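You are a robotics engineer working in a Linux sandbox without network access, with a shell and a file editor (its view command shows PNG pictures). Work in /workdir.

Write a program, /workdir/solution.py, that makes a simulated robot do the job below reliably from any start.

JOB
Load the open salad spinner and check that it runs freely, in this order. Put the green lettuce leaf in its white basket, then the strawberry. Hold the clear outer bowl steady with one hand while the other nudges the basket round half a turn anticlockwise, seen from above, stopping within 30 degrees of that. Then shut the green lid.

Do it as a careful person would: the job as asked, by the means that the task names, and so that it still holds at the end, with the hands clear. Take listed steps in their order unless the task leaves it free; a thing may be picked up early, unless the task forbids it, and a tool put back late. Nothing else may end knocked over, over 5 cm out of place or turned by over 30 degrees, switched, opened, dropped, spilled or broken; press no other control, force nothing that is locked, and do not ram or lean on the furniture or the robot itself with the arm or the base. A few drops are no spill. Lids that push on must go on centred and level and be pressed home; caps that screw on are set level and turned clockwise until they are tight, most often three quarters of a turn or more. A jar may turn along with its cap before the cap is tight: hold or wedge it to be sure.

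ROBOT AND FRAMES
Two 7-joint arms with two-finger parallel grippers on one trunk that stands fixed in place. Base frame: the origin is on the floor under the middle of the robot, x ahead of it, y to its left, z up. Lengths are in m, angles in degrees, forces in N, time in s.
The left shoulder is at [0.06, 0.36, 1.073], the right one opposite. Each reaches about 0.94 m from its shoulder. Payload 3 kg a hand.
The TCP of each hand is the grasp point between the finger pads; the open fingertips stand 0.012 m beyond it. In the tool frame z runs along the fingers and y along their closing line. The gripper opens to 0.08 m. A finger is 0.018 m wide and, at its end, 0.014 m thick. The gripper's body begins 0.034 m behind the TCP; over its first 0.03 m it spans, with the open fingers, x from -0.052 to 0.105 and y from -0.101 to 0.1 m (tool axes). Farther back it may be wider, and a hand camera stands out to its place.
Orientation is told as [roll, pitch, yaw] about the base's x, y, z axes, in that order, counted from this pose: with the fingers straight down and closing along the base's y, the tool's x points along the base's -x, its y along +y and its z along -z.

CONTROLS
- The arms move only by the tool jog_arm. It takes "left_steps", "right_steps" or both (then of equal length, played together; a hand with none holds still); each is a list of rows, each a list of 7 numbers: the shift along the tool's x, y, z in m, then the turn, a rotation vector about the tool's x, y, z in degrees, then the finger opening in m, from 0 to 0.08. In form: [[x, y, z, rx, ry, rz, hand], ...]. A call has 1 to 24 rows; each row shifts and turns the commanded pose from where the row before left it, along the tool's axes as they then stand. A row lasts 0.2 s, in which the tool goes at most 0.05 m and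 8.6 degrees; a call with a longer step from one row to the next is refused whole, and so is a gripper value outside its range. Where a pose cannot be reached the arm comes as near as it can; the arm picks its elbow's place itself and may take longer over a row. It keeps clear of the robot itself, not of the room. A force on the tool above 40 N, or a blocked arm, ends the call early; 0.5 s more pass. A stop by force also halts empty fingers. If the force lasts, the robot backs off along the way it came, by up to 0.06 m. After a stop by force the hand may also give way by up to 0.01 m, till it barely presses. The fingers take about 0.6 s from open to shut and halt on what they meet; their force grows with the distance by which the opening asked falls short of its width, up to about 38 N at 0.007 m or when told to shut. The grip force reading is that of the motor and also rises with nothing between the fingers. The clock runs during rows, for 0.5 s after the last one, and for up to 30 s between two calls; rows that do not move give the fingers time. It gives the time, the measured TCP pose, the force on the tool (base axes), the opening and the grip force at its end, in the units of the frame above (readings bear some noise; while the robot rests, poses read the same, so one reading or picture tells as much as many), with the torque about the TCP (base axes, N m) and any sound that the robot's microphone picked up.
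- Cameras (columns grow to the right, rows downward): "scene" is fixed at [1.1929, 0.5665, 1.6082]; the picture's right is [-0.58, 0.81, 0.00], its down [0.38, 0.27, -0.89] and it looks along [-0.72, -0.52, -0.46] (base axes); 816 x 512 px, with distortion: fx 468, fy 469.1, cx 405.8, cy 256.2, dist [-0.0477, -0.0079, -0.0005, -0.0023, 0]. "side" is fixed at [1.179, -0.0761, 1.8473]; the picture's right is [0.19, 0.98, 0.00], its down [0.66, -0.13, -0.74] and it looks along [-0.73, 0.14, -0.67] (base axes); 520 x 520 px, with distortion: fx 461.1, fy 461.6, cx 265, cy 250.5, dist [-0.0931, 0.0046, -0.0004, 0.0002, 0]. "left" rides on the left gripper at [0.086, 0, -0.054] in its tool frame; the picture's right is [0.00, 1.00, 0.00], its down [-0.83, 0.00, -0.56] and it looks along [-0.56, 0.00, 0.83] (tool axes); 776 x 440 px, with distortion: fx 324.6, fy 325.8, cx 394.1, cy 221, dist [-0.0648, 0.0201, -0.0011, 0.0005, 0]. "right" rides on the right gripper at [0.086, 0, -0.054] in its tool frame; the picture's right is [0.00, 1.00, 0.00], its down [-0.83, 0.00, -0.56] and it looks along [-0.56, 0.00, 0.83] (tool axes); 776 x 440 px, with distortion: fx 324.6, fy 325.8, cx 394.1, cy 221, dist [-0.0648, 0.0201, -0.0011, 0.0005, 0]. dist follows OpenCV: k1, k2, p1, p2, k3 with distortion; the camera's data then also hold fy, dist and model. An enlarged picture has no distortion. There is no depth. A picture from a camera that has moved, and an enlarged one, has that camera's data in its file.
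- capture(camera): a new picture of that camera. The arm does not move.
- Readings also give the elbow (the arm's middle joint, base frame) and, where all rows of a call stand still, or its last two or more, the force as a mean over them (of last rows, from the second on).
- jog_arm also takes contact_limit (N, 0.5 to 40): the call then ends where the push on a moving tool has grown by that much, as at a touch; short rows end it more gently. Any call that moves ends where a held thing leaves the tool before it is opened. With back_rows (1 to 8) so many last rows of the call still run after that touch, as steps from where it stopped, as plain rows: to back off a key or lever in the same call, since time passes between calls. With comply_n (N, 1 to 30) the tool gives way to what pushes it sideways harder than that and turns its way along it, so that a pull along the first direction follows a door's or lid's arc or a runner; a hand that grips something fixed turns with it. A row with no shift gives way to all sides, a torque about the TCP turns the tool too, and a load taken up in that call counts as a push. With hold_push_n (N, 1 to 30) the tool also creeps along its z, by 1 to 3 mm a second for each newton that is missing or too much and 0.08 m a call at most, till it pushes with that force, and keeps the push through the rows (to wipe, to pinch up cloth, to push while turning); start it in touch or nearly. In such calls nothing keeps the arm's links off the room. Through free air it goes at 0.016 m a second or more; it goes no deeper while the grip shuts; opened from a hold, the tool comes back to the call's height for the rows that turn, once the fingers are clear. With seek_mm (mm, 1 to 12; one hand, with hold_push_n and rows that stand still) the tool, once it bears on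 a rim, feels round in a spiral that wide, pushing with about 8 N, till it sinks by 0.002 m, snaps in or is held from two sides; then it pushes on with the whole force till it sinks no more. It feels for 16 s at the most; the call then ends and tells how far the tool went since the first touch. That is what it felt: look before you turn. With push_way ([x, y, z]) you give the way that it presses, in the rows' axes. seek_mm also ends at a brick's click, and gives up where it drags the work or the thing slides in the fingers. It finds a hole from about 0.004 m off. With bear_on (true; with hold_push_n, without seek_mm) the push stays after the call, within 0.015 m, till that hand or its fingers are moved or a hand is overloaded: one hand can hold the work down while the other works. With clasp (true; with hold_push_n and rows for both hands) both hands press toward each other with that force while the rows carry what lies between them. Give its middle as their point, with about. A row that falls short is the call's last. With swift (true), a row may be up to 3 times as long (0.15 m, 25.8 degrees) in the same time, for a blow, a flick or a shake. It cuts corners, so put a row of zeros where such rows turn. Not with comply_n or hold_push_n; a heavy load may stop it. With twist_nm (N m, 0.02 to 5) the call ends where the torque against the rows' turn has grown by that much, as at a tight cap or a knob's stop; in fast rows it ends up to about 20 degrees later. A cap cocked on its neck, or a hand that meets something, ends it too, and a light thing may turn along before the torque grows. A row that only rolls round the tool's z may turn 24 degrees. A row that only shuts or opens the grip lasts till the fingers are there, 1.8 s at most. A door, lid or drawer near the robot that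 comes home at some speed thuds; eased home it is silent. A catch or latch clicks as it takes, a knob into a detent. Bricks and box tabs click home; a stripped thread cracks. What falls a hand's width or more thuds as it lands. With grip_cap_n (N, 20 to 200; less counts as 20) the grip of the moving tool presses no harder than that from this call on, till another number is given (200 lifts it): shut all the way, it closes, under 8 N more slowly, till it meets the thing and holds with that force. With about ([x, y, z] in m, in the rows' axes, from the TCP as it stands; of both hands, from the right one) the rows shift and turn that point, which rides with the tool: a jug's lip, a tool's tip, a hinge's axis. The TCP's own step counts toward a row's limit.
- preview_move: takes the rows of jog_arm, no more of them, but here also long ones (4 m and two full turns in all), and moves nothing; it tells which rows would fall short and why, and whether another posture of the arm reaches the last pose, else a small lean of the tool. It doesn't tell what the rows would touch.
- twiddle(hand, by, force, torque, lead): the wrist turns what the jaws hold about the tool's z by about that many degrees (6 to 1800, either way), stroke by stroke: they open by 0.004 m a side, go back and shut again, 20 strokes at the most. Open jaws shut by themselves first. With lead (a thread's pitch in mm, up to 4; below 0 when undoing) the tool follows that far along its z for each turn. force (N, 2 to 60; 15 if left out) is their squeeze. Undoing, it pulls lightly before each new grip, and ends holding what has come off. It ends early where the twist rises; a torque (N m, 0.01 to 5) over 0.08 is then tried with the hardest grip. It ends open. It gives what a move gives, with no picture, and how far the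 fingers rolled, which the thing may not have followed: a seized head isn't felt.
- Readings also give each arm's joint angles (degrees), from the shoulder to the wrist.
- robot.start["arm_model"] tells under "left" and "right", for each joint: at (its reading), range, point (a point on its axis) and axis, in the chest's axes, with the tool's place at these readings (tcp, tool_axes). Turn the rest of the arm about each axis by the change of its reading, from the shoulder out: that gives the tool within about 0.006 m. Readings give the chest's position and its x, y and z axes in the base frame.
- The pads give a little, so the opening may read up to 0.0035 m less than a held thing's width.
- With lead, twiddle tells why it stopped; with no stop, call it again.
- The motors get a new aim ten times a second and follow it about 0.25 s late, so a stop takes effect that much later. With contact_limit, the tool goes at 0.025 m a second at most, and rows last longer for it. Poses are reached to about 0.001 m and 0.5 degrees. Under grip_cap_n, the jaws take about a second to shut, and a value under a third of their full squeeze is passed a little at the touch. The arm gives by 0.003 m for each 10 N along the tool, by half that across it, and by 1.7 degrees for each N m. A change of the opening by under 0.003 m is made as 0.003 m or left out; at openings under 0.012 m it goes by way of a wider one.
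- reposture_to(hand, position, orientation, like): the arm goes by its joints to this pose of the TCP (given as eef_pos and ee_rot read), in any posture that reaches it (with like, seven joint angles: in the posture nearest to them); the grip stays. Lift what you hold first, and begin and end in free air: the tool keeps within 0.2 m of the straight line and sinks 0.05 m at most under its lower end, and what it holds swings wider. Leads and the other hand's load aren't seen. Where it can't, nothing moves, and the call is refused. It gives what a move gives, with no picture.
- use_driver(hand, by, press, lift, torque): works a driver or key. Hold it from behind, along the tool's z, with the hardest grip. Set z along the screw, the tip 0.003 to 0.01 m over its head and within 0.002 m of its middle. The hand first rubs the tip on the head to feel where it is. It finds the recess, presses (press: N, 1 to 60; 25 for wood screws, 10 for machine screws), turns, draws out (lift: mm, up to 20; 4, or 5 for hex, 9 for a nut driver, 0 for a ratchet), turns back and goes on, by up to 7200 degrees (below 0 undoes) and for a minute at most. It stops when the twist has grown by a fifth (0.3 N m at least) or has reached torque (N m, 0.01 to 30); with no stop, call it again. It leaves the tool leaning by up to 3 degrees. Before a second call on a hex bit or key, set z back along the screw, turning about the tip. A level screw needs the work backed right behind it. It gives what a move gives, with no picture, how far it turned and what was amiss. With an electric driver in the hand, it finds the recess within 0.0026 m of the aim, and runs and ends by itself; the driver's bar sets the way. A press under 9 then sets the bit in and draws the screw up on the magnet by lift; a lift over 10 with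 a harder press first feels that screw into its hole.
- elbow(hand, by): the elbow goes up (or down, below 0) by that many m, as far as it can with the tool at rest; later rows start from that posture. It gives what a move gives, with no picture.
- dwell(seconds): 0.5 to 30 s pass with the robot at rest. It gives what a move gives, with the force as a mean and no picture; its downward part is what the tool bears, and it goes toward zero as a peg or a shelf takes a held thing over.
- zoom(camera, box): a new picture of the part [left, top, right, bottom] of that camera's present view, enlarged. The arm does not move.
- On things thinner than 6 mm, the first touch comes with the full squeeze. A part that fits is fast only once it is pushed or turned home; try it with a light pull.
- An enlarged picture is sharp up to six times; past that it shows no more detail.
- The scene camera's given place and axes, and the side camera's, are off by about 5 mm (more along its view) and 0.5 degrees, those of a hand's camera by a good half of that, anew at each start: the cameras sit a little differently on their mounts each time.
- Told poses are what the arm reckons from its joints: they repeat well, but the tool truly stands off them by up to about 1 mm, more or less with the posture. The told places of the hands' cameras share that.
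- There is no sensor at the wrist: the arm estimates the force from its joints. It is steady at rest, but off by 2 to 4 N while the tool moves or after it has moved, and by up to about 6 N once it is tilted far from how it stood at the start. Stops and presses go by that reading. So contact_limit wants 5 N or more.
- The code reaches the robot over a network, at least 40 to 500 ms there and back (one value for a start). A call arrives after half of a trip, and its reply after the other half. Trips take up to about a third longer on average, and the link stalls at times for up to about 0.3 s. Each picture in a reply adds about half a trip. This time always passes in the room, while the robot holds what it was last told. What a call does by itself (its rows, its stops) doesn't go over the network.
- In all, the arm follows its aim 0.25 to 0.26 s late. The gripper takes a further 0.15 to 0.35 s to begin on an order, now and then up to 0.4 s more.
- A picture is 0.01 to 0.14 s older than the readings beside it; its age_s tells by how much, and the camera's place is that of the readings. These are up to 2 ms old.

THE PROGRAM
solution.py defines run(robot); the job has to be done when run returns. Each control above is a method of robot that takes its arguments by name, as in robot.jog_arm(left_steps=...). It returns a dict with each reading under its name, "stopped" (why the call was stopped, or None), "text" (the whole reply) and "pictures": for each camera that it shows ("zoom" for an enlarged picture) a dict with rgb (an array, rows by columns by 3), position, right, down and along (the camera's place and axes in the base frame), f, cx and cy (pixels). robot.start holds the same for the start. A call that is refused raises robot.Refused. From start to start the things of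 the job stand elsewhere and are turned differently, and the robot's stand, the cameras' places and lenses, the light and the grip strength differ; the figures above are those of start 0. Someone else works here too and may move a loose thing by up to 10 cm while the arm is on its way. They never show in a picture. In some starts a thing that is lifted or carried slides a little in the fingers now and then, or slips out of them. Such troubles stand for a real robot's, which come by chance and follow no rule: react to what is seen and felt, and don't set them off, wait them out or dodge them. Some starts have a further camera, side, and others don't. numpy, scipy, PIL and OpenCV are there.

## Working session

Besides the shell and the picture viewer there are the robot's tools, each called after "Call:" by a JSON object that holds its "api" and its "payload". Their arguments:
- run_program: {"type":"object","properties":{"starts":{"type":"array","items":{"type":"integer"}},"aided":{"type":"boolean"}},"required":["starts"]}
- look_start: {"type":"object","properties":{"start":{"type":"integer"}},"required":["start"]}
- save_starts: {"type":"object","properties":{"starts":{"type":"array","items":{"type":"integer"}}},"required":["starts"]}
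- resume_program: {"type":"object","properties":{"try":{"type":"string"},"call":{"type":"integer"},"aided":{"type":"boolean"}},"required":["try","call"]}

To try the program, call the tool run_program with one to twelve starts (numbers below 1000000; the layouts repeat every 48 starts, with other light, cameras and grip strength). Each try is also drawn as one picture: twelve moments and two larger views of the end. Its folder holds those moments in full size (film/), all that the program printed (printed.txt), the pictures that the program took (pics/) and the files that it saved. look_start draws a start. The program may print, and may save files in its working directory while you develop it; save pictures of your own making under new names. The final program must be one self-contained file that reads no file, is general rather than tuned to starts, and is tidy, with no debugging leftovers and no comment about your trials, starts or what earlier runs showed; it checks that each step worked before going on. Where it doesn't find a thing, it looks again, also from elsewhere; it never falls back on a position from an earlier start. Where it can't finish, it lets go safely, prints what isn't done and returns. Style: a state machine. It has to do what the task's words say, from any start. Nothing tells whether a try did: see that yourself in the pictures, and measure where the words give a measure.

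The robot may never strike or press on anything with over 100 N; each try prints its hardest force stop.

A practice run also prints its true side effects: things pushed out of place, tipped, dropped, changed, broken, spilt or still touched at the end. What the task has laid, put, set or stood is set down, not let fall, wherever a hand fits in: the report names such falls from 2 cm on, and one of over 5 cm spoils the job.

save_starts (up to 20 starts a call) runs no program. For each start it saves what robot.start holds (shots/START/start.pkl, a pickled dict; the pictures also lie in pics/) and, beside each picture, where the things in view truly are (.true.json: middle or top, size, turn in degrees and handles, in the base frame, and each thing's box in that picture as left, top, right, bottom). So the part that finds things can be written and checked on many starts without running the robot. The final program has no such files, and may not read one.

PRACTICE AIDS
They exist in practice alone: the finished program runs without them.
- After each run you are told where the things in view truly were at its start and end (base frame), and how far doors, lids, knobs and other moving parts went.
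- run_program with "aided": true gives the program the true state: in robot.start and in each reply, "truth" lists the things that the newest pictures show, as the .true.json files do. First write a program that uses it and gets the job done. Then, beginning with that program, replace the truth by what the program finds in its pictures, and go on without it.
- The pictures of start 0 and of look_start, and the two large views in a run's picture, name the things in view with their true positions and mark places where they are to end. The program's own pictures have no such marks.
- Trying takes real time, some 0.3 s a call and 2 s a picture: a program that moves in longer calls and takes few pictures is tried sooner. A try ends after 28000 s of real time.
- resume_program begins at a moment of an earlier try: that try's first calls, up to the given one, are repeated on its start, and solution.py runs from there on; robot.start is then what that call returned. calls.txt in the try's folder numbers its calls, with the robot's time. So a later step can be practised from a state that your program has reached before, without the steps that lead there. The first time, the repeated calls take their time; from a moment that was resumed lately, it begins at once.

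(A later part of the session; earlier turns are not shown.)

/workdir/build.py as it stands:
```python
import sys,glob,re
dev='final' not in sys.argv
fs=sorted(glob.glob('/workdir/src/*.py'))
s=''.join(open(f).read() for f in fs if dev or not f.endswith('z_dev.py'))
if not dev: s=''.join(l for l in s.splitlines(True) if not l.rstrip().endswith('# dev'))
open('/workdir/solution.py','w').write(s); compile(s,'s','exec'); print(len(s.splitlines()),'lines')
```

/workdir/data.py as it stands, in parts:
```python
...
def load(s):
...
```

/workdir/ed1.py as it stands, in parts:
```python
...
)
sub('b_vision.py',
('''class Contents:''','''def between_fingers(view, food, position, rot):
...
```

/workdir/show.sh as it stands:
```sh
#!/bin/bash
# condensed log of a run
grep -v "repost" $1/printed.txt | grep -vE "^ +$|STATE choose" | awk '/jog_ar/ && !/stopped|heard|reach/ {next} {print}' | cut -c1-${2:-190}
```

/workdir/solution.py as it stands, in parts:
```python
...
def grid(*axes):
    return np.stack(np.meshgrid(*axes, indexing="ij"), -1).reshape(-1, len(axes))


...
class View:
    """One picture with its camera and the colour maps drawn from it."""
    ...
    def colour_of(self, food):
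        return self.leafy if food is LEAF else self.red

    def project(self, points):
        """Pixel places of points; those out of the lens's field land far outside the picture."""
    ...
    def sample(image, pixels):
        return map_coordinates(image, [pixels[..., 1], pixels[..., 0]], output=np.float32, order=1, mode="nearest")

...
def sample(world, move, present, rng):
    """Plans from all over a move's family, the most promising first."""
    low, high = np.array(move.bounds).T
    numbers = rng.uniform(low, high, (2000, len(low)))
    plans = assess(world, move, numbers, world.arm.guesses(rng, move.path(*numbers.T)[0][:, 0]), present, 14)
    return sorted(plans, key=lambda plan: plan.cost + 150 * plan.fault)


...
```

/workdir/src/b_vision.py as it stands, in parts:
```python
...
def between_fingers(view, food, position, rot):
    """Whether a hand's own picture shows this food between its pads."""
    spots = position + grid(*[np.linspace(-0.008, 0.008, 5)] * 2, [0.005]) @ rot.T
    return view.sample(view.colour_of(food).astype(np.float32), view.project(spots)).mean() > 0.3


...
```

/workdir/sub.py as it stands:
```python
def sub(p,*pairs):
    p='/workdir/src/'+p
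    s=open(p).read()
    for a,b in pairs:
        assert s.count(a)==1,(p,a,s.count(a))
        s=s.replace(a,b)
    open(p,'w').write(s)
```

```bash
cd /workdir; ls runs/036_start7/pics | head -50 | tr '\n' ' '; cat runs/036_start7/pics/$(ls runs/036_start7/pics | grep json | sed -n 8p) | head -c 900; cat > t30.py <<'EOF'
import sys,glob,json,numpy as np
from PIL import Image
import solution as S
for r in sys.argv[1:]:
    out=[]
    for f in sorted(glob.glob(r+'/pics/*.png')):
        if not ('left' in f or 'right' in f): continue
        j=json.load(open(f[:-4]+'.json')); j['rgb']=np.array(Image.open(f).convert('RGB'))
        v=S.View(j)
        c,s=np.cos(S.CAMERA_LEAN),np.sin(S.CAMERA_LEAN)
        M=np.array([[0,1,0],[-c,0,-s],[-s,0,c]])
        rot=v.axes.T@M; pos=v.position-rot@S.CAMERA_PLACE
        spots = pos + S.grid(*[np.linspace(-0.008, 0.008, 5)] * 2, [0.005]) @ rot.T
        a=[v.sample(v.colour_of(fd).astype(np.float32), v.project(spots)).mean() for fd in (S.LEAF,S.BERRY)]
        if max(a)>0: out.append('%s %.2f %.2f z%.2f'%(f.split('/')[-1][:-4],*a,pos[2]))
    print(r,' | '.join(out))
EOF
export OMP_NUM_THREADS=1 OPENBLAS_NUM_THREADS=1; python t30.py runs/036_start* runs/032_start*
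```

```text
000_left.json 000_left.png 000_right.json 000_right.png 000_scene.json 000_scene.png 000_side.json 000_side.png 008_right.json 008_right.png 011_right.json 011_right.png 045_right.json 045_right.png 047_right.json 047_right.png 050_right.json 050_right.png 055_right.json 055_right.png 067_left.json 067_left.png 070_left.json 070_left.png 105_scene.json 105_scene.png 106_side.json 106_side.png 107_left.json 107_left.png 108_right.json 108_right.png 109_scene.json 109_scene.png 110_side.json 110_side.png 111_left.json 111_left.png 112_right.json 112_right.png 113_scene.json 113_scene.png 114_side.json 114_side.png 115_left.json 115_left.png 116_right.json 116_right.png 117_scene.json 117_scene.png {"position": [0.782, -0.0231, 1.0987], "right": [-0.9925, 0.1212, -0.0191], "down": [0.0143, 0.2692, 0.963], "along": [0.1219, 0.9554, -0.2688], "f": 324.6, "cx": 394.1, "cy": 221.0, "fy": 325.8, "dist": [-0.0648, 0.0201, -0.0011, 0.0005, 0], "model": "radial", "age_s": 0.033}runs/036_start1 000_left 0.67 0.00 z1.49 | 045_right 0.96 0.00 z1.11 | 048_right 0.92 0.00 z0.96 | 063_left 0.04 0.00 z1.03 | 106_left 0.00 1.00 z1.07 | 108_left 0.00 0.88 z0.96 | 171_left 1.00 0.00 z1.28 | 175_left 0.20 0.00 z1.29 | 179_left 0.90 0.00 z1.12 | 181_left 1.00 0.00 z1.07
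runs/036_start13 000_right 0.16 0.00 z1.49 | 060_right 0.53 0.00 z1.11 | 063_right 0.40 0.00 z0.97 | 191_left 0.56 0.36 z1.07 | 193_left 0.52 0.36 z0.96 | 208_right 0.21 0.00 z1.09 | 226_right 0.12 0.00 z1.09 | 240_right 0.26 0.00 z1.09 | 257_right 0.08 0.00 z1.09 | 346_right 1.00 0.00 z1.27 | 350_right 0.78 0.00 z1.29 | 354_right 0.95 0.00 z1.08 | 356_right 0.99 0.00 z1.03 | 362_right 1.00 0.00 z1.07 | 364_right 0.08 0.00 z1.33
runs/036_start17 000_left 0.56 0.00 z1.43 | 024_right 0.24 0.00 z0.95 | 049_right 0.96 0.00 z1.11 | 052_right 1.00 0.00 z0.96 | 110_left 0.00 0.87 z1.07 | 113_left 0.00 0.84 z0.96 | 185_left 1.00 0.00 z1.25 | 187_left 1.00 0.00 z1.25 | 192_left 0.78 0.00 z1.29 | 195_left 1.00 0.00 z1.08 | 197_left 0.98 0.00 z1.03 | 203_left 1.00 0.00 z1.07 | 206_left 0.00 0.00 z1.33
runs/036_start18 041_left 0.85 0.00 z1.13 | 045_left 0.88 0.00 z1.11 | 048_left 0.77 0.00 z0.96 | 107_left 0.01 0.69 z1.07 | 110_left 0.00 0.69 z0.96 | 124_right 0.14 0.00 z1.09 | 191_left 1.00 0.00 z1.29 | 194_left 1.00 0.00 z1.08 | 197_left 1.00 0.00 z1.03
runs/036_start21 041_right 0.56 0.00 z1.11 | 044_right 0.40 0.00 z0.96 | 113_left 0.00 0.83 z1.07 | 116_left 0.00 0.85 z0.96 | 181_left 0.77 0.00 z1.29 | 184_left 0.27 0.00 z1.08
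runs/036_start7 000_left 0.94 0.00 z1.48 | 045_right 0.90 0.00 z1.11 | 047_right 0.89 0.00 z1.11 | 107_left 0.33 0.53 z1.03 | 111_left 0.33 0.53 z1.03 | 115_left 0.33 0.53 z1.03 | 119_left 0.33 0.53 z1.03 | 126_left 0.32 0.53 z1.07 | 128_left 0.32 0.53 z1.02 | 197_left 1.00 0.00 z1.29 | 200_left 0.81 0.00 z1.20 | 203_left 0.77 0.00 z1.19 | 208_left 0.52 0.00 z1.23
runs/032_start1 000_left 0.67 0.00 z1.49 | 042_right 0.94 0.00 z1.11 | 045_right 0.80 0.00 z0.96 | 227_left 1.00 0.00 z1.30 | 232_left 0.00 0.03 z1.47
runs/032_start2 014_left 0.96 0.00 z0.95 | 047_left 0.96 0.00 z1.11 | 051_left 0.31 0.00 z0.96 | 115_left 0.00 0.96 z1.07 | 118_left 0.00 0.92 z0.96 | 134_right 0.83 0.00 z1.09 | 236_left 1.00 0.00 z1.29 | 239_left 0.92 0.00 z1.08 | 241_left 0.70 0.00 z1.03
runs/032_start5 000_right 0.62 0.00 z1.40 | 040_right 0.86 0.00 z1.11 | 043_right 0.73 0.00 z0.96 | 096_left 0.45 0.43 z1.08 | 099_left 0.45 0.43 z0.96 | 160_right 1.00 0.00 z1.30 | 165_right 0.54 0.00 z1.29 | 171_right 0.61 0.00 z1.03
runs/032_start6 000_left 0.00 0.08 z1.40 | 070_right 0.90 0.00 z0.94 | 106_right 0.98 0.00 z1.11 | 109_right 0.85 0.00 z0.96 | 144_left 0.00 0.96 z1.07 | 147_left 0.00 0.96 z0.96 | 212_right 1.00 0.00 z1.29 | 216_right 1.00 0.00 z1.08 | 218_right 0.67 0.00 z1.03
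```

```bash
cd /workdir; python - <<'EOF'
from sub import sub
sub('b_vision.py',('view.project(spots)).mean() > 0.3','view.project(spots)).mean() > 0.15'))
EOF
python build.py
```

```text
1494 lines
```

Call:
{"api": "run_program", "payload": {"starts": [13,0,3,4,8,9], "aided": true}}

```text
start 13: the program ran to its end; ended at 323 s after 170 calls; force stops 0; side effects: none; picture: runs/039_start13/film.png
truly, at the start (base frame, m): lettuce leaf middle [0.805, -0.265, 0.904], turned 96.0 degrees; salad spinner basket top [0.781, -0.065, 0.916], turned -177.0 degrees; strawberry middle [0.683, 0.195, 0.914], turned 88.0 degrees; salad spinner middle [0.781, -0.072, 0.964], turned -177.0 degrees; salad spinner basket middle [0.781, -0.065, 0.947], turned to -0.0 degrees (shut 0.0, open 360.0); salad spinner lid middle [0.791, -0.238, 1.158], turned to 105.0 degrees (shut 0.0, open 105.0)
truly, at the end (base frame, m): salad spinner basket top [0.781, -0.063, 0.916], turned 2.0 degrees; salad spinner middle [0.781, -0.07, 0.964], turned -179.0 degrees; salad spinner basket middle [0.781, -0.063, 0.947], turned to 180.8 degrees (shut 0.0, open 360.0); salad spinner lid middle [0.781, -0.061, 1.029], turned to -0.0 degrees (shut 0.0, open 105.0); food dehydrator heat dial middle [0.16, 0.816, 1.137], turned to 0.0 degrees (shut 0.0, open 180.0)
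truly, parts that move: salad spinner basket turns from 0 (shut) to 360 (open) degrees: -0 at the start, -0.1 to 180.7 on the way, 180.7 at the end; salad spinner lid turns from 0 (shut) to 105 (open) degrees: 105 at the start, -0 to 105 on the way, -0 at the end; food dehydrator heat dial turns from 0 (shut) to 180 (open) degrees: 0 at the start, 0 to 0 on the way, 0 at the end; salad spinner crank turns from 0 (shut) to 360 (open) degrees: -0 at the start, -0.1 to -0 on the way, -0.1 at the end; soda maker locking bolt slides from 0 (shut) to 22 (open) mm: 0 at the start, 0 to 0 on the way, 0 at the end; cutlery top drawer slides from 0 (shut) to 380 (open) mm: 0 at the start, 0 to 0 on the way, 0 at the end; cutlery second drawer slides from 0 (shut) to 380 (open) mm: 0 at the start, 0 to 0 on the way, 0 at the end; salad spinner basket turns from 0 (shut) to 360 (open) degrees: -0.1 at the start, -0.4 to 180.6 on the way, 180.6 at the end
 at [ 0.7272 -0.0672  1.3264] off [ 0.5 -0.8  0.5] F [ 0.8  2.5 -0.8] gap 0.0619/0.0619 0.1 N 
    lid angle 1.0
STATE retire 317.0
       319.2 right repost at [ 0.6651 -0.375   1.405 ] off [-0.5 -0.7  0.9] F [-1.   1.4 -0.4] gap 0.0619/0.0619 0.0 N 
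       321.1 right repost at [ 0.4711 -0.5719  1.4525] off [-0.1 -0.2  0.6] F [ 0.7 -1.1 -0.5] gap 0.0619/0.0619 0.1 N 
       323.0 right repost at [ 0.2374 -0.6139  1.4673] off [-0.2  0.1  0.2] F [0.8 0.2 0.3] gap 0.0619/0.0619 0.1 N 
The job is done.
                                                                                                                                                                                                                                                                                                                                                                                                                                                                                                                                                                                                                                                                                                                                                                                                                                                                                                                                                                                                                                                                                                                                                                                                                                                                                                                                                                                                                                                                                                                                                                                                                                                                                                                                                                                                                                                                                                                                                                            
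STATES survey pick place inspect pick place inspect hold nudge inspect shut check_lid retire

start 0: the program ran to its end; ended at 313 s after 160 calls; force stops 0; side effects: none; picture: runs/039_start0/film.png
truly, at the start (base frame, m): lettuce leaf middle [0.663, -0.211, 0.904], turned 22.0 degrees; salad spinner basket top [0.617, 0.178, 0.916], turned 91.0 degrees; strawberry middle [0.628, 0.395, 0.914], turned 106.0 degrees; salad spinner middle [0.609, 0.178, 0.964], turned 91.0 degrees; salad spinner basket middle [0.617, 0.178, 0.947], turned to -0.0 degrees (shut 0.0, open 360.0); salad spinner lid middle [0.444, 0.176, 1.158], turned to 105.0 degrees (shut 0.0, open 105.0); salad spinner crank middle [0.408, 0.176, 1.103], turned to -0.0 degrees (shut 0.0, open 360.0)
truly, at the end (base frame, m): lettuce leaf middle [0.657, 0.154, 0.92], turned 155.0 degrees; strawberry middle [0.647, 0.208, 0.93], turned -118.0 degrees; salad spinner middle [0.616, 0.178, 0.964], turned 90.0 degrees; salad spinner basket middle [0.624, 0.178, 0.947], turned to 180.2 degrees (shut 0.0, open 360.0); salad spinner lid middle [0.626, 0.178, 1.029], turned to -0.0 degrees (shut 0.0, open 105.0)
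truly, parts that move: salad spinner basket turns from 0 (shut) to 360 (open) degrees: -0 at the start, -0 to -0 on the way, -0 at the end; salad spinner lid turns from 0 (shut) to 105 (open) degrees: 105 at the start, 0 to 105 on the way, -0 at the end; salad spinner crank turns from 0 (shut) to 360 (open) degrees: -0 at the start, -0.1 to -0 on the way, -0.1 at the end; cutlery top drawer slides from 0 (shut) to 380 (open) mm: 0 at the start, 0 to 0 on the way, 0 at the end; cutlery second drawer slides from 0 (shut) to 380 (open) mm: 0 at the start, 0 to 0 on the way, 0 at the end; salad spinner basket turns from 0 (shut) to 360 (open) degrees: -0 at the start, -0.1 to 180.7 on the way, 180.4 at the end; salad spinner basket turns from 0 (shut) to 360 (open) degrees: 180.2 at the start, 180.2 to 180.2 on the way, 180.2 at the end; salad spinner basket turns from 0 (shut) to 360 (open) degrees: 180.2 at the start, 180.2 to 180.2 on the way, 180.2 at the end
.51 fault 0.0000 [ 1.576  0.233 -1.543  0.391] [  2.  18.  30.  58. -29. 115. -68.]
       309.5 left repost at [0.619  0.2067 1.3254] off [-0.2 -0.2  0. ] F [-1.  -0.5 -0.6] gap 0.0619/0.0620 0.0 N 
    lid angle 1.0
STATE retire 309.5
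       311.6 left repost at [0.4913 0.501  1.4116] off [-0.6  0.9 -0.1] F [-0.3 -1.6  0.2] gap 0.0619/0.0620 0.0 N 
       313.2 left repost at [0.237  0.6142 1.4676] off [-0.6  0.1  0.5] F [ 1.9 -0.2  0.2] gap 0.0619/0.0620 0.0 N 
The job is done.
                                                                                                                                                                                                                                                                                                                                                                                                                                                                                                                                                                                                                                                                                                                                                                                                                                                                                                                                                                                                                                                                                                                                                                                                                                                                                                                                                                                                                                                                                                                                                                                                                                                                                                                                                                                                                                                                                                                                                                            
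STATES survey pick place inspect pick place inspect hold nudge inspect shut recover survey shut check_lid retire

start 3: the program ran to its end; ended at 214 s after 138 calls; force stops 0; side effects: none; picture: runs/039_start3/film.png
truly, at the start (base frame, m): lettuce leaf middle [0.786, -0.505, 0.904], turned 25.0 degrees; salad spinner basket top [0.718, -0.092, 0.916], turned -173.0 degrees; strawberry middle [0.75, 0.118, 0.914], turned 75.0 degrees; salad spinner middle [0.719, -0.099, 0.964], turned -173.0 degrees; salad spinner basket middle [0.718, -0.092, 0.947], turned to -0.0 degrees (shut 0.0, open 360.0); salad spinner lid middle [0.739, -0.263, 1.158], turned to 105.0 degrees (shut 0.0, open 105.0)
truly, at the end (base frame, m): lettuce leaf middle [0.824, -0.414, 0.904], turned 26.0 degrees; salad spinner basket top [0.718, -0.092, 0.916], turned -173.0 degrees; strawberry middle [0.75, 0.118, 0.914], turned 75.0 degrees; salad spinner middle [0.719, -0.099, 0.964], turned -173.0 degrees; salad spinner basket middle [0.718, -0.092, 0.947], turned to -0.0 degrees (shut 0.0, open 360.0); salad spinner lid middle [0.739, -0.263, 1.158], turned to 105.0 degrees (shut 0.0, open 105.0); food dehydrator heat dial middle [0.21, 0.916, 1.137], turned to 0.0 degrees (shut 0.0, open 180.0)
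truly, parts that move: salad spinner basket turns from 0 (shut) to 360 (open) degrees: -0 at the start, -0 to -0 on the way, -0 at the end; salad spinner lid turns from 0 (shut) to 105 (open) degrees: 105 at the start, 105 to 105 on the way, 105 at the end; salad spinner crank turns from 0 (shut) to 360 (open) degrees: -0 at the start, -0 to -0 on the way, -0 at the end; food dehydrator heat dial turns from 0 (shut) to 180 (open) degrees: 0 at the start, 0 to 0 on the way, 0 at the end
ost at [ 0.5142 -0.6239  1.3491] off [ 0.7  0.2 -0.9] F [-0.4  1.3  0.2] gap 0.0799/0.0800 0.2 N 
       213.7 right repost at [ 0.2384 -0.6139  1.4674] off [ 0.3 -0.3  0.1] F [-0.9 -1.6  0.4] gap 0.0799/0.0800 0.1 N 
Not done: putting the lettuce leaf in the basket, putting the strawberry in the basket, turning the basket, shutting the lid.
                                                                                                                                                                                                                                                                                                                                                                                                                                                                                                                                                                                                                                                                                                                                                                                                                                                                                                                                                                                                                                                                                                                                                                                                                                                                                                                                                                                                                                                                                                                                                                                                                            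                                                                                                                                                                                                                                                                                                                                                
STATES survey pick recover survey pick recover survey pick recover survey pick recover survey pick recover survey pick recover survey pick recover survey pick recover survey pick recover survey pick recover survey pick recover survey pick recover give_up

start 4: the program ran to its end; ended at 376 s after 182 calls; force stops 0; side effects: none; picture: runs/039_start4/film.png
truly, at the start (base frame, m): lettuce leaf middle [0.766, -0.307, 0.904], turned 139.0 degrees; salad spinner basket top [0.681, 0.028, 0.916], turned 81.0 degrees; strawberry middle [0.588, 0.298, 0.914], turned -34.0 degrees; salad spinner middle [0.674, 0.029, 0.964], turned 81.0 degrees; salad spinner basket middle [0.681, 0.028, 0.947], turned to -0.0 degrees (shut 0.0, open 360.0); salad spinner lid middle [0.51, 0.054, 1.158], turned to 105.0 degrees (shut 0.0, open 105.0); salad spinner crank middle [0.475, 0.059, 1.103], turned to -0.0 degrees (shut 0.0, open 360.0)
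truly, at the end (base frame, m): lettuce leaf middle [0.673, -0.016, 0.92], turned -98.0 degrees; strawberry middle [0.687, 0.016, 0.929], turned -107.0 degrees; salad spinner middle [0.673, 0.028, 0.964], turned 81.0 degrees; salad spinner basket middle [0.681, 0.027, 0.947], turned to 177.2 degrees (shut 0.0, open 360.0); salad spinner lid middle [0.683, 0.026, 1.029], turned to -0.0 degrees (shut 0.0, open 105.0)
truly, parts that move: salad spinner basket turns from 0 (shut) to 360 (open) degrees: -0 at the start, -0 to 177.3 on the way, 177.3 at the end; salad spinner lid turns from 0 (shut) to 105 (open) degrees: 105 at the start, -0 to 105 on the way, -0 at the end; salad spinner crank turns from 0 (shut) to 360 (open) degrees: -0 at the start, -0 to -0 on the way, -0 at the end; cutlery top drawer slides from 0 (shut) to 380 (open) mm: 0 at the start, 0 to 0 on the way, 0 at the end; salad spinner basket turns from 0 (shut) to 360 (open) degrees: 177.3 at the start, 177.3 to 177.3 on the way, 177.3 at the end; salad spinner basket turns from 0 (shut) to 360 (open) degrees: 177.2 at the start, 177.2 to 177.2 on the way, 177.2 at the end; salad spinner basket turns from 0 (shut) to 360 (open) degrees: 177.1 at the start, 177.1 to 177.2 on the way, 177.2 at the end; salad spinner basket turns from 0 (shut) to 360 (open) degrees: 177.2 at the start, 177.2 to 177.2 on the way, 177.2 at the end
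.3491] off [-0.5  0.1  0.2] F [1.  2.1 1.7] gap 0.0621/0.0621 0.0 N 
       371.1 right repost at [ 0.6314 -0.3733  1.3839] off [-0.7 -0.1  1.2] F [ 0.6 -0.7  1.9] gap 0.0621/0.0621 0.1 N 
       373.7 right repost at [ 0.4661 -0.5552  1.428 ] off [ 1.1  0.2 -0.4] F [-0.2 -0.2 -0.4] gap 0.0621/0.0621 0.1 N 
       375.5 right repost at [ 0.2377 -0.6132  1.4669] off [-0.1  0.8 -0.2] F [ 1.7 -0.3  0. ] gap 0.0621/0.0621 0.0 N 
The job is done.
                                                                                                                                                                                                                                                                                                                                                                                                                                                                                                                                                                                                                                                                                                                                                                                                                                                                                                                                                                                                                                                                                                                                                                                                                                                                                                                                                                                                                                                                                                                                                                                                                                                                                                                                                                                                                                                                                                                                                                            
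STATES survey pick place inspect pick recover survey pick recover survey pick recover survey pick place inspect hold nudge inspect shut check_lid retire

start 8: the program ran to its end; ended at 1290 s after 823 calls; force stops 0; side effects: none; picture: runs/039_start8/film.png
truly, at the start (base frame, m): lettuce leaf middle [0.557, -0.333, 0.904], turned 147.0 degrees; salad spinner basket top [0.669, 0.039, 0.916], turned 169.0 degrees; strawberry middle [0.622, 0.523, 0.914], turned 170.0 degrees; salad spinner middle [0.668, 0.032, 0.964], turned 169.0 degrees; salad spinner basket middle [0.669, 0.039, 0.947], turned to -0.0 degrees (shut 0.0, open 360.0); salad spinner lid middle [0.637, -0.131, 1.158], turned to 105.0 degrees (shut 0.0, open 105.0)
truly, at the end (base frame, m): lettuce leaf middle [0.681, 0.007, 0.92], turned -64.0 degrees; salad spinner basket top [0.669, 0.039, 0.916], turned 169.0 degrees; strawberry middle [0.69, 0.489, 0.917], turned 61.0 degrees; salad spinner middle [0.668, 0.032, 0.964], turned 169.0 degrees; salad spinner basket middle [0.669, 0.039, 0.947], turned to -0.0 degrees (shut 0.0, open 360.0); salad spinner lid middle [0.637, -0.131, 1.158], turned to 105.0 degrees (shut 0.0, open 105.0)
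truly, parts that move: salad spinner basket turns from 0 (shut) to 360 (open) degrees: -0 at the start, -0 to -0 on the way, -0 at the end; salad spinner lid turns from 0 (shut) to 105 (open) degrees: 105 at the start, 105 to 105 on the way, 105 at the end; salad spinner crank turns from 0 (shut) to 360 (open) degrees: -0 at the start, -0 to -0 on the way, -0 at the end; food dehydrator heat dial turns from 0 (shut) to 180 (open) degrees: 0 at the start, 0 to 0 on the way, 0 at the end; food dehydrator door turns from 0 (shut) to 110 (open) degrees: 0 at the start, 0 to 0 on the way, 0 at the end; cutlery top drawer slides from 0 (shut) to 380 (open) mm: 0 at the start, 0 to 0 on the way, 0 at the end
 0.0 N 
      1288.9 left repost at [0.239  0.6143 1.4675] off [1.3 0.4 0.2] F [ 0.1 -0.5  2.6] gap 0.0314/0.0318 0.0 N 
      1289.9 right repost at [ 0.2384 -0.6134  1.467 ] off [ 0.1  0.5 -0.3] F [-1.1  0.1 -0.3] gap 0.0543/0.0543 0.0 N 
Not done: putting the strawberry in the basket, turning the basket, shutting the lid.
                                                                                                                                                                                                                                                                                                                                                                                                                                                                                                                                                                                                                                                                                                                                                                                                                                                                                                                                                                                                                                                                                                                                                                                                                                                                                                                                                                                                                 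                                                                                                                                                                                                                                                                                                                                                                                                                                                                                                                                                           
STATES survey pick place inspect pick recover survey pick place recover survey seek pick recover survey pick recover survey pick recover survey pick recover survey pick recover survey pick recover survey pick recover survey pick recover survey pick recover survey give_up

start 9: the program ran to its end; ended at 267 s after 141 calls; force stops 0; side effects: none; picture: runs/039_start9/film.png
truly, at the start (base frame, m): lettuce leaf middle [0.707, -0.292, 0.904], turned -170.0 degrees; salad spinner basket top [0.726, 0.035, 0.916], turned -39.0 degrees; strawberry middle [0.583, 0.401, 0.914], turned 37.0 degrees; salad spinner middle [0.731, 0.041, 0.964], turned -39.0 degrees; salad spinner basket middle [0.726, 0.035, 0.947], turned to -0.0 degrees (shut 0.0, open 360.0); salad spinner lid middle [0.834, 0.17, 1.158], turned to 105.0 degrees (shut 0.0, open 105.0)
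truly, at the end (base frame, m): salad spinner middle [0.728, 0.036, 0.964], turned -39.0 degrees; salad spinner lid middle [0.722, 0.029, 1.029], turned to -0.0 degrees (shut 0.0, open 105.0)
truly, parts that move: salad spinner basket turns from 0 (shut) to 360 (open) degrees: -0 at the start, -0 to 0.1 on the way, 0.1 at the end; salad spinner lid turns from 0 (shut) to 105 (open) degrees: 105 at the start, -0 to 105 on the way, -0 at the end; salad spinner crank turns from 0 (shut) to 360 (open) degrees: -0 at the start, -0 to 0.1 on the way, 0 at the end; cutlery top drawer slides from 0 (shut) to 380 (open) mm: 0 at the start, 0 to 0 on the way, 0 at the end; cutlery second drawer slides from 0 (shut) to 380 (open) mm: 0 at the start, 0 to 0 on the way, 0 at the end; salad spinner basket turns from 0 (shut) to 360 (open) degrees: -0 at the start, -0 to 178.3 on the way, 178.3 at the end; salad spinner basket turns from 0 (shut) to 360 (open) degrees: -0 at the start, -0 to 178.7 on the way, 178.7 at the end; soda maker locking bolt slides from 0 (shut) to 22 (open) mm: 0 at the start, 0 to 0 on the way, 0 at the end
 260.2 left repost at [0.7329 0.0186 1.3185] off [-0.3 -0.3 -0.9] F [ 3.6  0.  -0.3] gap 0.0618/0.0619 0.1 N 
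    lid angle 0.0
STATE retire 260.2
       262.5 left repost at [0.6874 0.3657 1.4049] off [-0.1  0.4  0.2] F [1.1 0.6 1.4] gap 0.0618/0.0619 0.1 N 
       264.5 left repost at [0.479  0.5817 1.4552] off [-0.3 -0.4 -0.4] F [1.6 1.2 0.3] gap 0.0618/0.0619 0.1 N 
       266.8 left repost at [0.2376 0.6133 1.4664] off [-0.3 -0.6 -0.8] F [ 1.7  0.1 -1.5] gap 0.0618/0.0619 0.1 N 
The job is done.
                                                                                                                                                                                                                                                                                                                                                                                                                                                                                                                                                                                                                                                                                                                                                                                                                                                                                                                                                                                                                                                                                                                                                                                                                                                                                                                                                                                                                                                                                                                                                                                                                                                                                                                                                                                                                                                                                                                                                                            
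STATES survey pick place inspect pick place inspect hold nudge inspect shut check_lid retire
```

```bash
cd /workdir; ./show.sh runs/039_start3 200 | sed -n 1,50p
```

```text
        truth leaf ([0.786, -0.505, 0.904], 25.0, 0) | strawberry ([0.75, 0.118, 0.914], 75.0, 0) | spinner ([0.719, -0.099, 0.964], -173.0, 0) | basket -0.0 | lid 105.0
STATE survey 0.0
    spinner score 2.91
    spinner [ 0.7168 -0.0921] -82.5 ERR [-1.2 -0.1] 0.2
    food lettuce leaf [ 0.7825 -0.4971] -65 w 4.06 eyes 4 ERR [-3.5  7.9] -0
    food strawberry [0.7521 0.1165] 0 w 3.57 eyes 4 ERR [ 2.1 -1.5] 0
STATE pick 0.0
    plan grasping right cost 1.77 fault 0.0000 [ 0.091 -0.271  0.    -0.    -0.008 -0.009  0.007] [-45.  37.  48.  89. -45.  62.  76.]
    plan placing right cost 1.43 fault 0.0005 [ 0.634  0.068 -0.324  0.006  0.002  0.96 ] [ -7.  44.  55.  65. -53.  92.   4.]
    food lettuce leaf [ 0.7839 -0.5004] -66 w 0.84 eyes 1 ERR [-2.1  4.6] -1
    plan grasping right cost 1.39 fault 0.0000 [ 0.091 -0.271  0.    -0.    -0.008 -0.009  0.007] [-43.  36.  45.  89. -43.  62.  76.]
        truth leaf ([0.824, -0.414, 0.904], 26.0, 0)
    food lettuce leaf [ 0.8322 -0.4226] -48 w 0.37 eyes 1 ERR [ 8.2 -8.6] 16
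pick: the lettuce leaf has been moved
STATE recover 22.2
STATE survey 25.8
    spinner score 1.44
    spinner [ 0.7168 -0.0921] -82.5 ERR [-1.2 -0.1] 0.2
    food lettuce leaf [ 0.825  -0.4083] -73 w 2.18 eyes 3 ERR [1.  5.7] -9
    food strawberry [0.7521 0.1206] 0 w 2.18 eyes 2 ERR [2.1 2.6] 0
STATE pick 25.8
    plan grasping right cost 4.03 fault 0.0000 [ 3.146 -0.272  0.    -0.001 -0.008  0.015  0.003] [-32.  76.  88.  37. -65. 102. -99.]
    plan placing right cost 1.51 fault 0.0000 [ 1.611  0.031 -0.305  0.011  0.001  0.961] [-24.  49.  74.  79. -60.  75. -43.]
    food lettuce leaf [ 0.817  -0.3982] -65 w 0.82 eyes 1 ERR [-7.  15.8] -1
    plan grasping right cost 3.11 fault 0.0000 [ 3.146 -0.272  0.    -0.001 -0.008  0.015  0.003] [ -30.   74.   80.   35.  -58.  103. -107.]
        46.4 right jog_ar at [ 0.8188 -0.4131  0.9748] off [-2.5 -5.7 26.1] F [-1.  -1.3  0.6] gap 0.0710/0.0710 0.0 N stopped in row 6 (right hand): the force on the tool changed by as much as was as
pick: stopped in row 6 (right hand): the force on the tool changed by as much as was asked; the commanded pose now lies on the row's line, as far along as the tool got
STATE recover 46.4
STATE survey 49.3
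    spinner score 1.44
    spinner [ 0.7168 -0.0921] -82.5 ERR [-1.2 -0.1] 0.2
    food lettuce leaf [ 0.8163 -0.3986] -65 w 2.72 eyes 3 ERR [-7.7 15.4] -1
    food strawberry [0.7521 0.1207] 0 w 2.17 eyes 2 ERR [2.1 2.7] 0
STATE pick 49.3
    plan grasping right cost 2.85 fault 0.0000 [-3.172 -0.309  0.    -0.    -0.012  0.016  0.005] [ -30.   76.   87.   34.  -62.  105. -105.]
    plan placing right cost 1.61 fault 0.0000 [ 1.356  0.001 -0.285  0.014  0.001  0.962] [-21.  48.  71.  76. -59.  78. -29.]
    food lettuce leaf [ 0.8168 -0.3985] -65 w 0.82 eyes 1 ERR [-7.2 15.5] -1
    plan grasping right cost 2.93 fault 0.0000 [-3.172 -0.309  0.    -0.    -0.012  0.016  0.005] [ -30.   73.   78.   35.  -54.  103. -106.]
        61.2 right jog_ar at [ 0.8184 -0.4158  0.9754] off [-3.1 -6.3 26.9] F [-3.1 -0.6  1.9] gap 0.0710/0.0710 0.1 N stopped in row 4 (right hand): the force on the tool changed by as much as was as
pick: stopped in row 4 (right hand): the force on the tool changed by as much as was asked; the commanded pose now lies on the row's line, as far along as the tool got
STATE recover 61.2
STATE survey 64.9
    spinner score 1.56
    spinner [ 0.7168 -0.0921] -82.5 ERR [-1.2 -0.1] 0.2
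    food lettuce leaf [ 0.8166 -0.398 ] -65 w 2.70 eyes 3 ERR [-7.4 16. ] -1
    food strawberry [0.7521 0.1207] 0 w 2.19 eyes 2 ERR [2.1 2.7] 0
STATE pick 64.9
    plan grasping right cost 2.89 fault 0.0000 [-3.178 -0.311  0.    -0.    -0.012  0.014  0.007] [ -30.   77.   90.   34.  -65.  105. -104.]
    plan placing right cost 1.55 fault 0.0003 [-3.371  0.025  0.301  0.012 -0.001  0.961] [  -5.   41.   51.   64.  -43.  100. -128.]
    food lettuce leaf [ 0.817  -0.3982] -65 w 0.82 eyes 1 ERR [-7.  15.8] -1
```

```bash
cd /workdir; ./show.sh runs/039_start8 200 | sed -n 22,130p | grep -v "STATE survey\|spinner"
```

```text
    ring score 0.59
    lid score 0.40
    contents ['1.07', '0.00'] turned 0 true -0.0
STATE pick 90.8
    plan grasping left cost 0.34 fault 0.0000 [ 0.639 -0.025 -0.001  0.     0.002  0.002  0.   ] [-42.   9.  26. 115.  -5.  56.  24.]
    plan placing left cost 1.42 fault 0.0006 [ 0.704  0.123  0.3   -0.002 -0.003  0.959] [  5.  41.  36.  62. -20. 102.  76.]
    food strawberry [0.6226 0.5237] 0 w 0.92 eyes 1 ERR [0.6 0.7] -0
    plan grasping left cost 0.09 fault 0.0000 [ 0.639 -0.025 -0.001  0.     0.002  0.002  0.   ] [-42.   8.  26. 116.  -5.  56.  24.]
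        truth strawberry ([0.592, 0.588, 0.914], 172.0, 0)
    food strawberry [0.5904 0.5943] 0 w 0.11 eyes 1 ERR [-1.6  6.3] -0
pick: the strawberry has been moved
STATE recover 113.8
    food strawberry [0.592  0.5912] 0 w 2.34 eyes 3 ERR [0.  3.2] -0
STATE pick 118.1
    plan grasping left cost 0.14 fault 0.0000 [ 0.761 -0.002  0.001  0.     0.008 -0.001  0.008] [-44.   7.  21. 117.  -3.  56.  23.]
    plan placing left cost 1.45 fault 0.0005 [ 2.952  0.094 -0.293  0.001  0.003  0.959] [  -3.   30.   43.   84.  -39.   79. -143.]
    food strawberry [0.5918 0.5892] 0 w 0.90 eyes 1 ERR [-0.2  1.2] -0
    plan grasping left cost 0.11 fault 0.0000 [ 0.761 -0.002  0.001  0.     0.008 -0.001  0.008] [-43.   7.  21. 117.  -3.  56.  23.]
    food strawberry [0.5917 0.5895] 0 w 0.70 eyes 1 ERR [-0.3  1.5] -0
       169.9 left jog_ar at [0.5918 0.589  0.9194] off [ 0.  -0.2 -0.1] F [-0.9  1.2  1.6] gap 0.0300/0.0299 1.5 N stopped in row 3 (left hand): the held thing left the tool; the commanded pose is now
STATE place 177.6
place: stopped (left hand): the held thing left the tool; the commanded pose is now the measured one
STATE recover 179.4
        truth strawberry ([0.654, 0.553, 0.912], 34.0, 130)
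STATE seek 179.4
    plan looking left cost 0.66 fault 0.0000 [-1.512  0.068  1.605  0.28 ] [-18.  20.  43.  99.  18.  55. 105.]
    ring score 0.48
    lid score 0.00
    contents ['1.11', '0.00'] turned 0 true -0.0
    plan looking left cost 0.54 fault 0.0000 [-0.731  0.168  2.388  0.4  ] [-33.   6.  10.  94.  23.  72. 108.]
    plan looking right cost 0.72 fault 0.0000 [-1.18   0.16   2.317  0.544] [ -20.    8.   42.   76.  -28.   86. -112.]
    plan looking right cost 0.48 fault 0.0000 [-0.376  0.169  2.834  0.55 ] [  -1.    2.   50.   79.  -24.   89. -114.]
    food strawberry [0.6522 0.5568] 0 w 0.74 eyes 2 ERR [-1.8  3.8] 0
STATE pick 206.0
    plan grasping left cost 0.38 fault 0.0000 [ 0.702 -0.079 -0.005  0.    -0.001  0.002  0.008] [-39.  13.  23. 111.  -8.  53.  27.]
    plan placing left cost 1.34 fault 0.0005 [-0.875  0.118  0.301 -0.001 -0.003  0.959] [ -1.  35.  44.  79. -42.  81.  -4.]
    food strawberry [0.6512 0.5533] 0 w 0.88 eyes 1 ERR [-2.8  0.3] 0
    plan grasping left cost 0.10 fault 0.0000 [ 0.702 -0.079 -0.005  0.    -0.001  0.002  0.008] [-35.  12.  18. 112.  -7.  53.  27.]
    food strawberry [0.6511 0.5521] 0 w 0.91 eyes 1 ERR [-2.9 -0.9] 0
       255.4 left jog_ar at [0.6436 0.5509 1.0201] off [-0.2 -0.  -3.6] F [-0.6 -0.4 -0.4] gap 0.0316/0.0321 0.0 N stopped in row 10 (left hand): the held thing left the tool; the commanded pose is no
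        truth strawberry ([0.695, 0.492, 0.914], 0.0, 48)
pick: the strawberry has slipped out
STATE recover 256.5
    food strawberry [0.6953 0.4877] 0 w 2.64 eyes 3 ERR [ 0.3 -4.3] -0
STATE pick 256.5
    plan grasping left cost 0.13 fault 0.0000 [ 0.373 -0.09  -0.007  0.     0.001  0.     0.   ] [-31.  16.  22. 107.  -8.  54.  15.]
    plan placing left cost 1.38 fault 0.0000 [-0.935  0.117  0.293 -0.002 -0.002  0.96 ] [ -0.  34.  42.  80. -41.  79.  -8.]
    food strawberry [0.6952 0.4884] 0 w 0.81 eyes 1 ERR [ 0.2 -3.6] -0
    plan grasping left cost 0.09 fault 0.0000 [ 0.373 -0.09  -0.007  0.     0.001  0.     0.   ] [-32.  16.  23. 107.  -8.  54.  15.]
    food strawberry [0.6945 0.4889] 0 w 0.90 eyes 1 ERR [-0.5 -3.1] -0
pick: the strawberry is not between the fingers
STATE recover 392.6
        truth strawberry ([0.696, 0.489, 0.914], -1.0, 48)
    food strawberry [0.6967 0.4859] 0 w 3.07 eyes 3 ERR [ 0.7 -3.1] -0
STATE pick 397.0
    plan grasping left cost 0.10 fault 0.0000 [ 0.351 -0.037 -0.005  0.     0.001 -0.001  0.003] [-29.  19.  20. 102.  -8.  59.  14.]
    plan placing left cost 1.38 fault 0.0003 [ 0.634  0.118  0.287 -0.002 -0.002  0.96 ] [  4.  41.  38.  63. -23. 101.  74.]
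    food strawberry [0.6964 0.4857] 0 w 0.80 eyes 1 ERR [ 0.4 -3.3] -0
    plan grasping left cost 0.08 fault 0.0000 [ 0.351 -0.037 -0.005  0.     0.001 -0.001  0.003] [-30.  19.  21. 102.  -8.  59.  14.]
    food strawberry [0.6951 0.4861] 0 w 0.84 eyes 1 ERR [-0.9 -2.9] -0
pick: the strawberry is not between the fingers
STATE recover 533.7
        truth strawberry ([0.697, 0.486, 0.914], -1.0, 48)
    food strawberry [0.6975 0.4832] 0 w 3.03 eyes 3 ERR [ 0.5 -2.8] -0
STATE pick 538.4
    plan grasping left cost 0.09 fault 0.0000 [ 0.423 -0.02  -0.009  0.     0.003  0.005  0.   ] [-28.  18.  18. 101.  -6.  60.  17.]
    plan placing left cost 1.30 fault 0.0005 [-1.044  0.119  0.297 -0.003 -0.002  0.959] [  4.  30.  35.  82. -37.  74. -15.]
    food strawberry [0.6975 0.483 ] 0 w 0.80 eyes 1 ERR [ 0.5 -3. ] -0
    plan grasping left cost 0.08 fault 0.0000 [ 0.423 -0.02  -0.009  0.     0.003  0.005  0.   ] [-28.  19.  19. 101.  -7.  60.  17.]
    food strawberry [0.6962 0.4833] 0 w 0.91 eyes 1 ERR [-0.8 -2.7] -0
pick: the strawberry is not between the fingers
STATE recover 672.5
        truth strawberry ([0.698, 0.484, 0.914], -2.0, 48)
    food strawberry [0.6986 0.4805] 0 w 3.07 eyes 3 ERR [ 0.6 -3.5] -0
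STATE pick 677.1
    plan grasping left cost 0.10 fault 0.0000 [ 0.442  0.009  0.005  0.     0.001 -0.002  0.003] [-26.  21.  18.  98.  -7.  63.  19.]
    plan placing left cost 1.38 fault 0.0005 [ 0.768  0.056  0.279  0.006 -0.002  0.96 ] [  5.  39.  36.  65. -21.  98.  81.]
    food strawberry [0.6984 0.4805] 0 w 0.88 eyes 1 ERR [ 0.4 -3.5] -0
    plan grasping left cost 0.08 fault 0.0000 [ 0.442  0.009  0.005  0.     0.001 -0.002  0.003] [-25.  21.  17.  98.  -7.  63.  19.]
    food strawberry [0.698  0.4813] 0 w 0.95 eyes 1 ERR [-0.  -2.7] -0
pick: the strawberry is not between the fingers
STATE recover 811.3
        truth strawberry ([0.698, 0.482, 0.914], -3.0, 48)
    food strawberry [0.6993 0.4786] 0 w 3.29 eyes 3 ERR [ 1.3 -3.4] -0
```

```bash
cd /workdir; awk '/ 118\.|^STATE pick 118/{on=1} on{print} /STATE recover 179/{exit}' runs/039_start8/printed.txt | cut -c1-200 | grep -v "plan\|food" | awk '{ if ($0 ~ /gap/) {printf "%s %s %s z%s ", $1, $3, $(NF-2), $7; for(i=1;i<=NF;i++) if($i=="gap") printf "%s %s N", $(i+1), $(i+2); if ($0~/stopped/) printf " STOP"; print ""} else print}' | sed 's/ z[^ ]* / /' | tail -42
```

```text
118.1 jog_ar 0.0711/0.0711 0.0711/0.0711 0.1 N
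STATE survey 118.1
    spinner score 1.09
    spinner [0.6697 0.0401] -100.7 ERR [0.7 1.1] -0.0
STATE pick 118.1
127.3 jog_ar 0.0591/0.0590 0.0591/0.0590 0.0 N
129.3 repost 0.0591/0.0590 0.0591/0.0590 0.1 N
134.3 jog_ar 0.0591/0.0590 0.0591/0.0590 0.1 N
137.2 jog_ar 0.0591/0.0590 0.0591/0.0590 0.1 N
139.4 jog_ar 0.0409/0.0410 0.0409/0.0410 0.0 N
140.8 jog_ar 0.0381/0.0383 0.0381/0.0383 0.1 N
142.2 jog_ar 0.0350/0.0355 0.0350/0.0355 0.0 N
144.1 jog_ar 0.0400/0.0400 0.0400/0.0400 0.1 N
145.5 jog_ar 0.0370/0.0374 0.0370/0.0374 0.0 N
146.9 jog_ar 0.0339/0.0344 0.0339/0.0344 0.1 N
148.5 jog_ar 0.0389/0.0389 0.0389/0.0389 0.1 N
149.9 jog_ar 0.0361/0.0363 0.0361/0.0363 0.1 N
151.4 jog_ar 0.0330/0.0335 0.0330/0.0335 0.0 N
153.1 jog_ar 0.0381/0.0380 0.0381/0.0380 0.1 N
154.5 jog_ar 0.0350/0.0355 0.0350/0.0355 0.0 N
155.9 jog_ar 0.0319/0.0324 0.0319/0.0324 0.1 N
157.7 jog_ar 0.0370/0.0369 0.0370/0.0369 0.0 N
159.2 jog_ar 0.0339/0.0344 0.0339/0.0344 0.2 N
160.6 jog_ar 0.0311/0.0313 0.0311/0.0313 0.3 N
162.2 jog_ar 0.0361/0.0361 0.0361/0.0361 0.1 N
163.7 jog_ar 0.0330/0.0335 0.0330/0.0335 0.1 N
165.1 jog_ar 0.0305/0.0304 0.0305/0.0304 1.1 N
166.9 jog_ar 0.0353/0.0355 0.0353/0.0355 0.1 N
168.4 jog_ar 0.0325/0.0327 0.0325/0.0327 0.0 N
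169.9 jog_ar pose 0.0300/0.0299 1.5 N STOP
171.7 jog_ar 0.0350/0.0350 0.0350/0.0350 0.0 N
173.2 jog_ar 0.0319/0.0324 0.0319/0.0324 0.0 N
174.6 jog_ar 0.0297/0.0293 0.0297/0.0293 2.0 N
177.6 jog_ar 0.0297/0.0293 0.0297/0.0293 2.1 N
STATE place 177.6
179.4 repost now 0.0291/0.0293 0.1 N STOP
place: stopped (left hand): the held thing left the tool; the commanded pose is now the measured one
STATE recover 179.4
```

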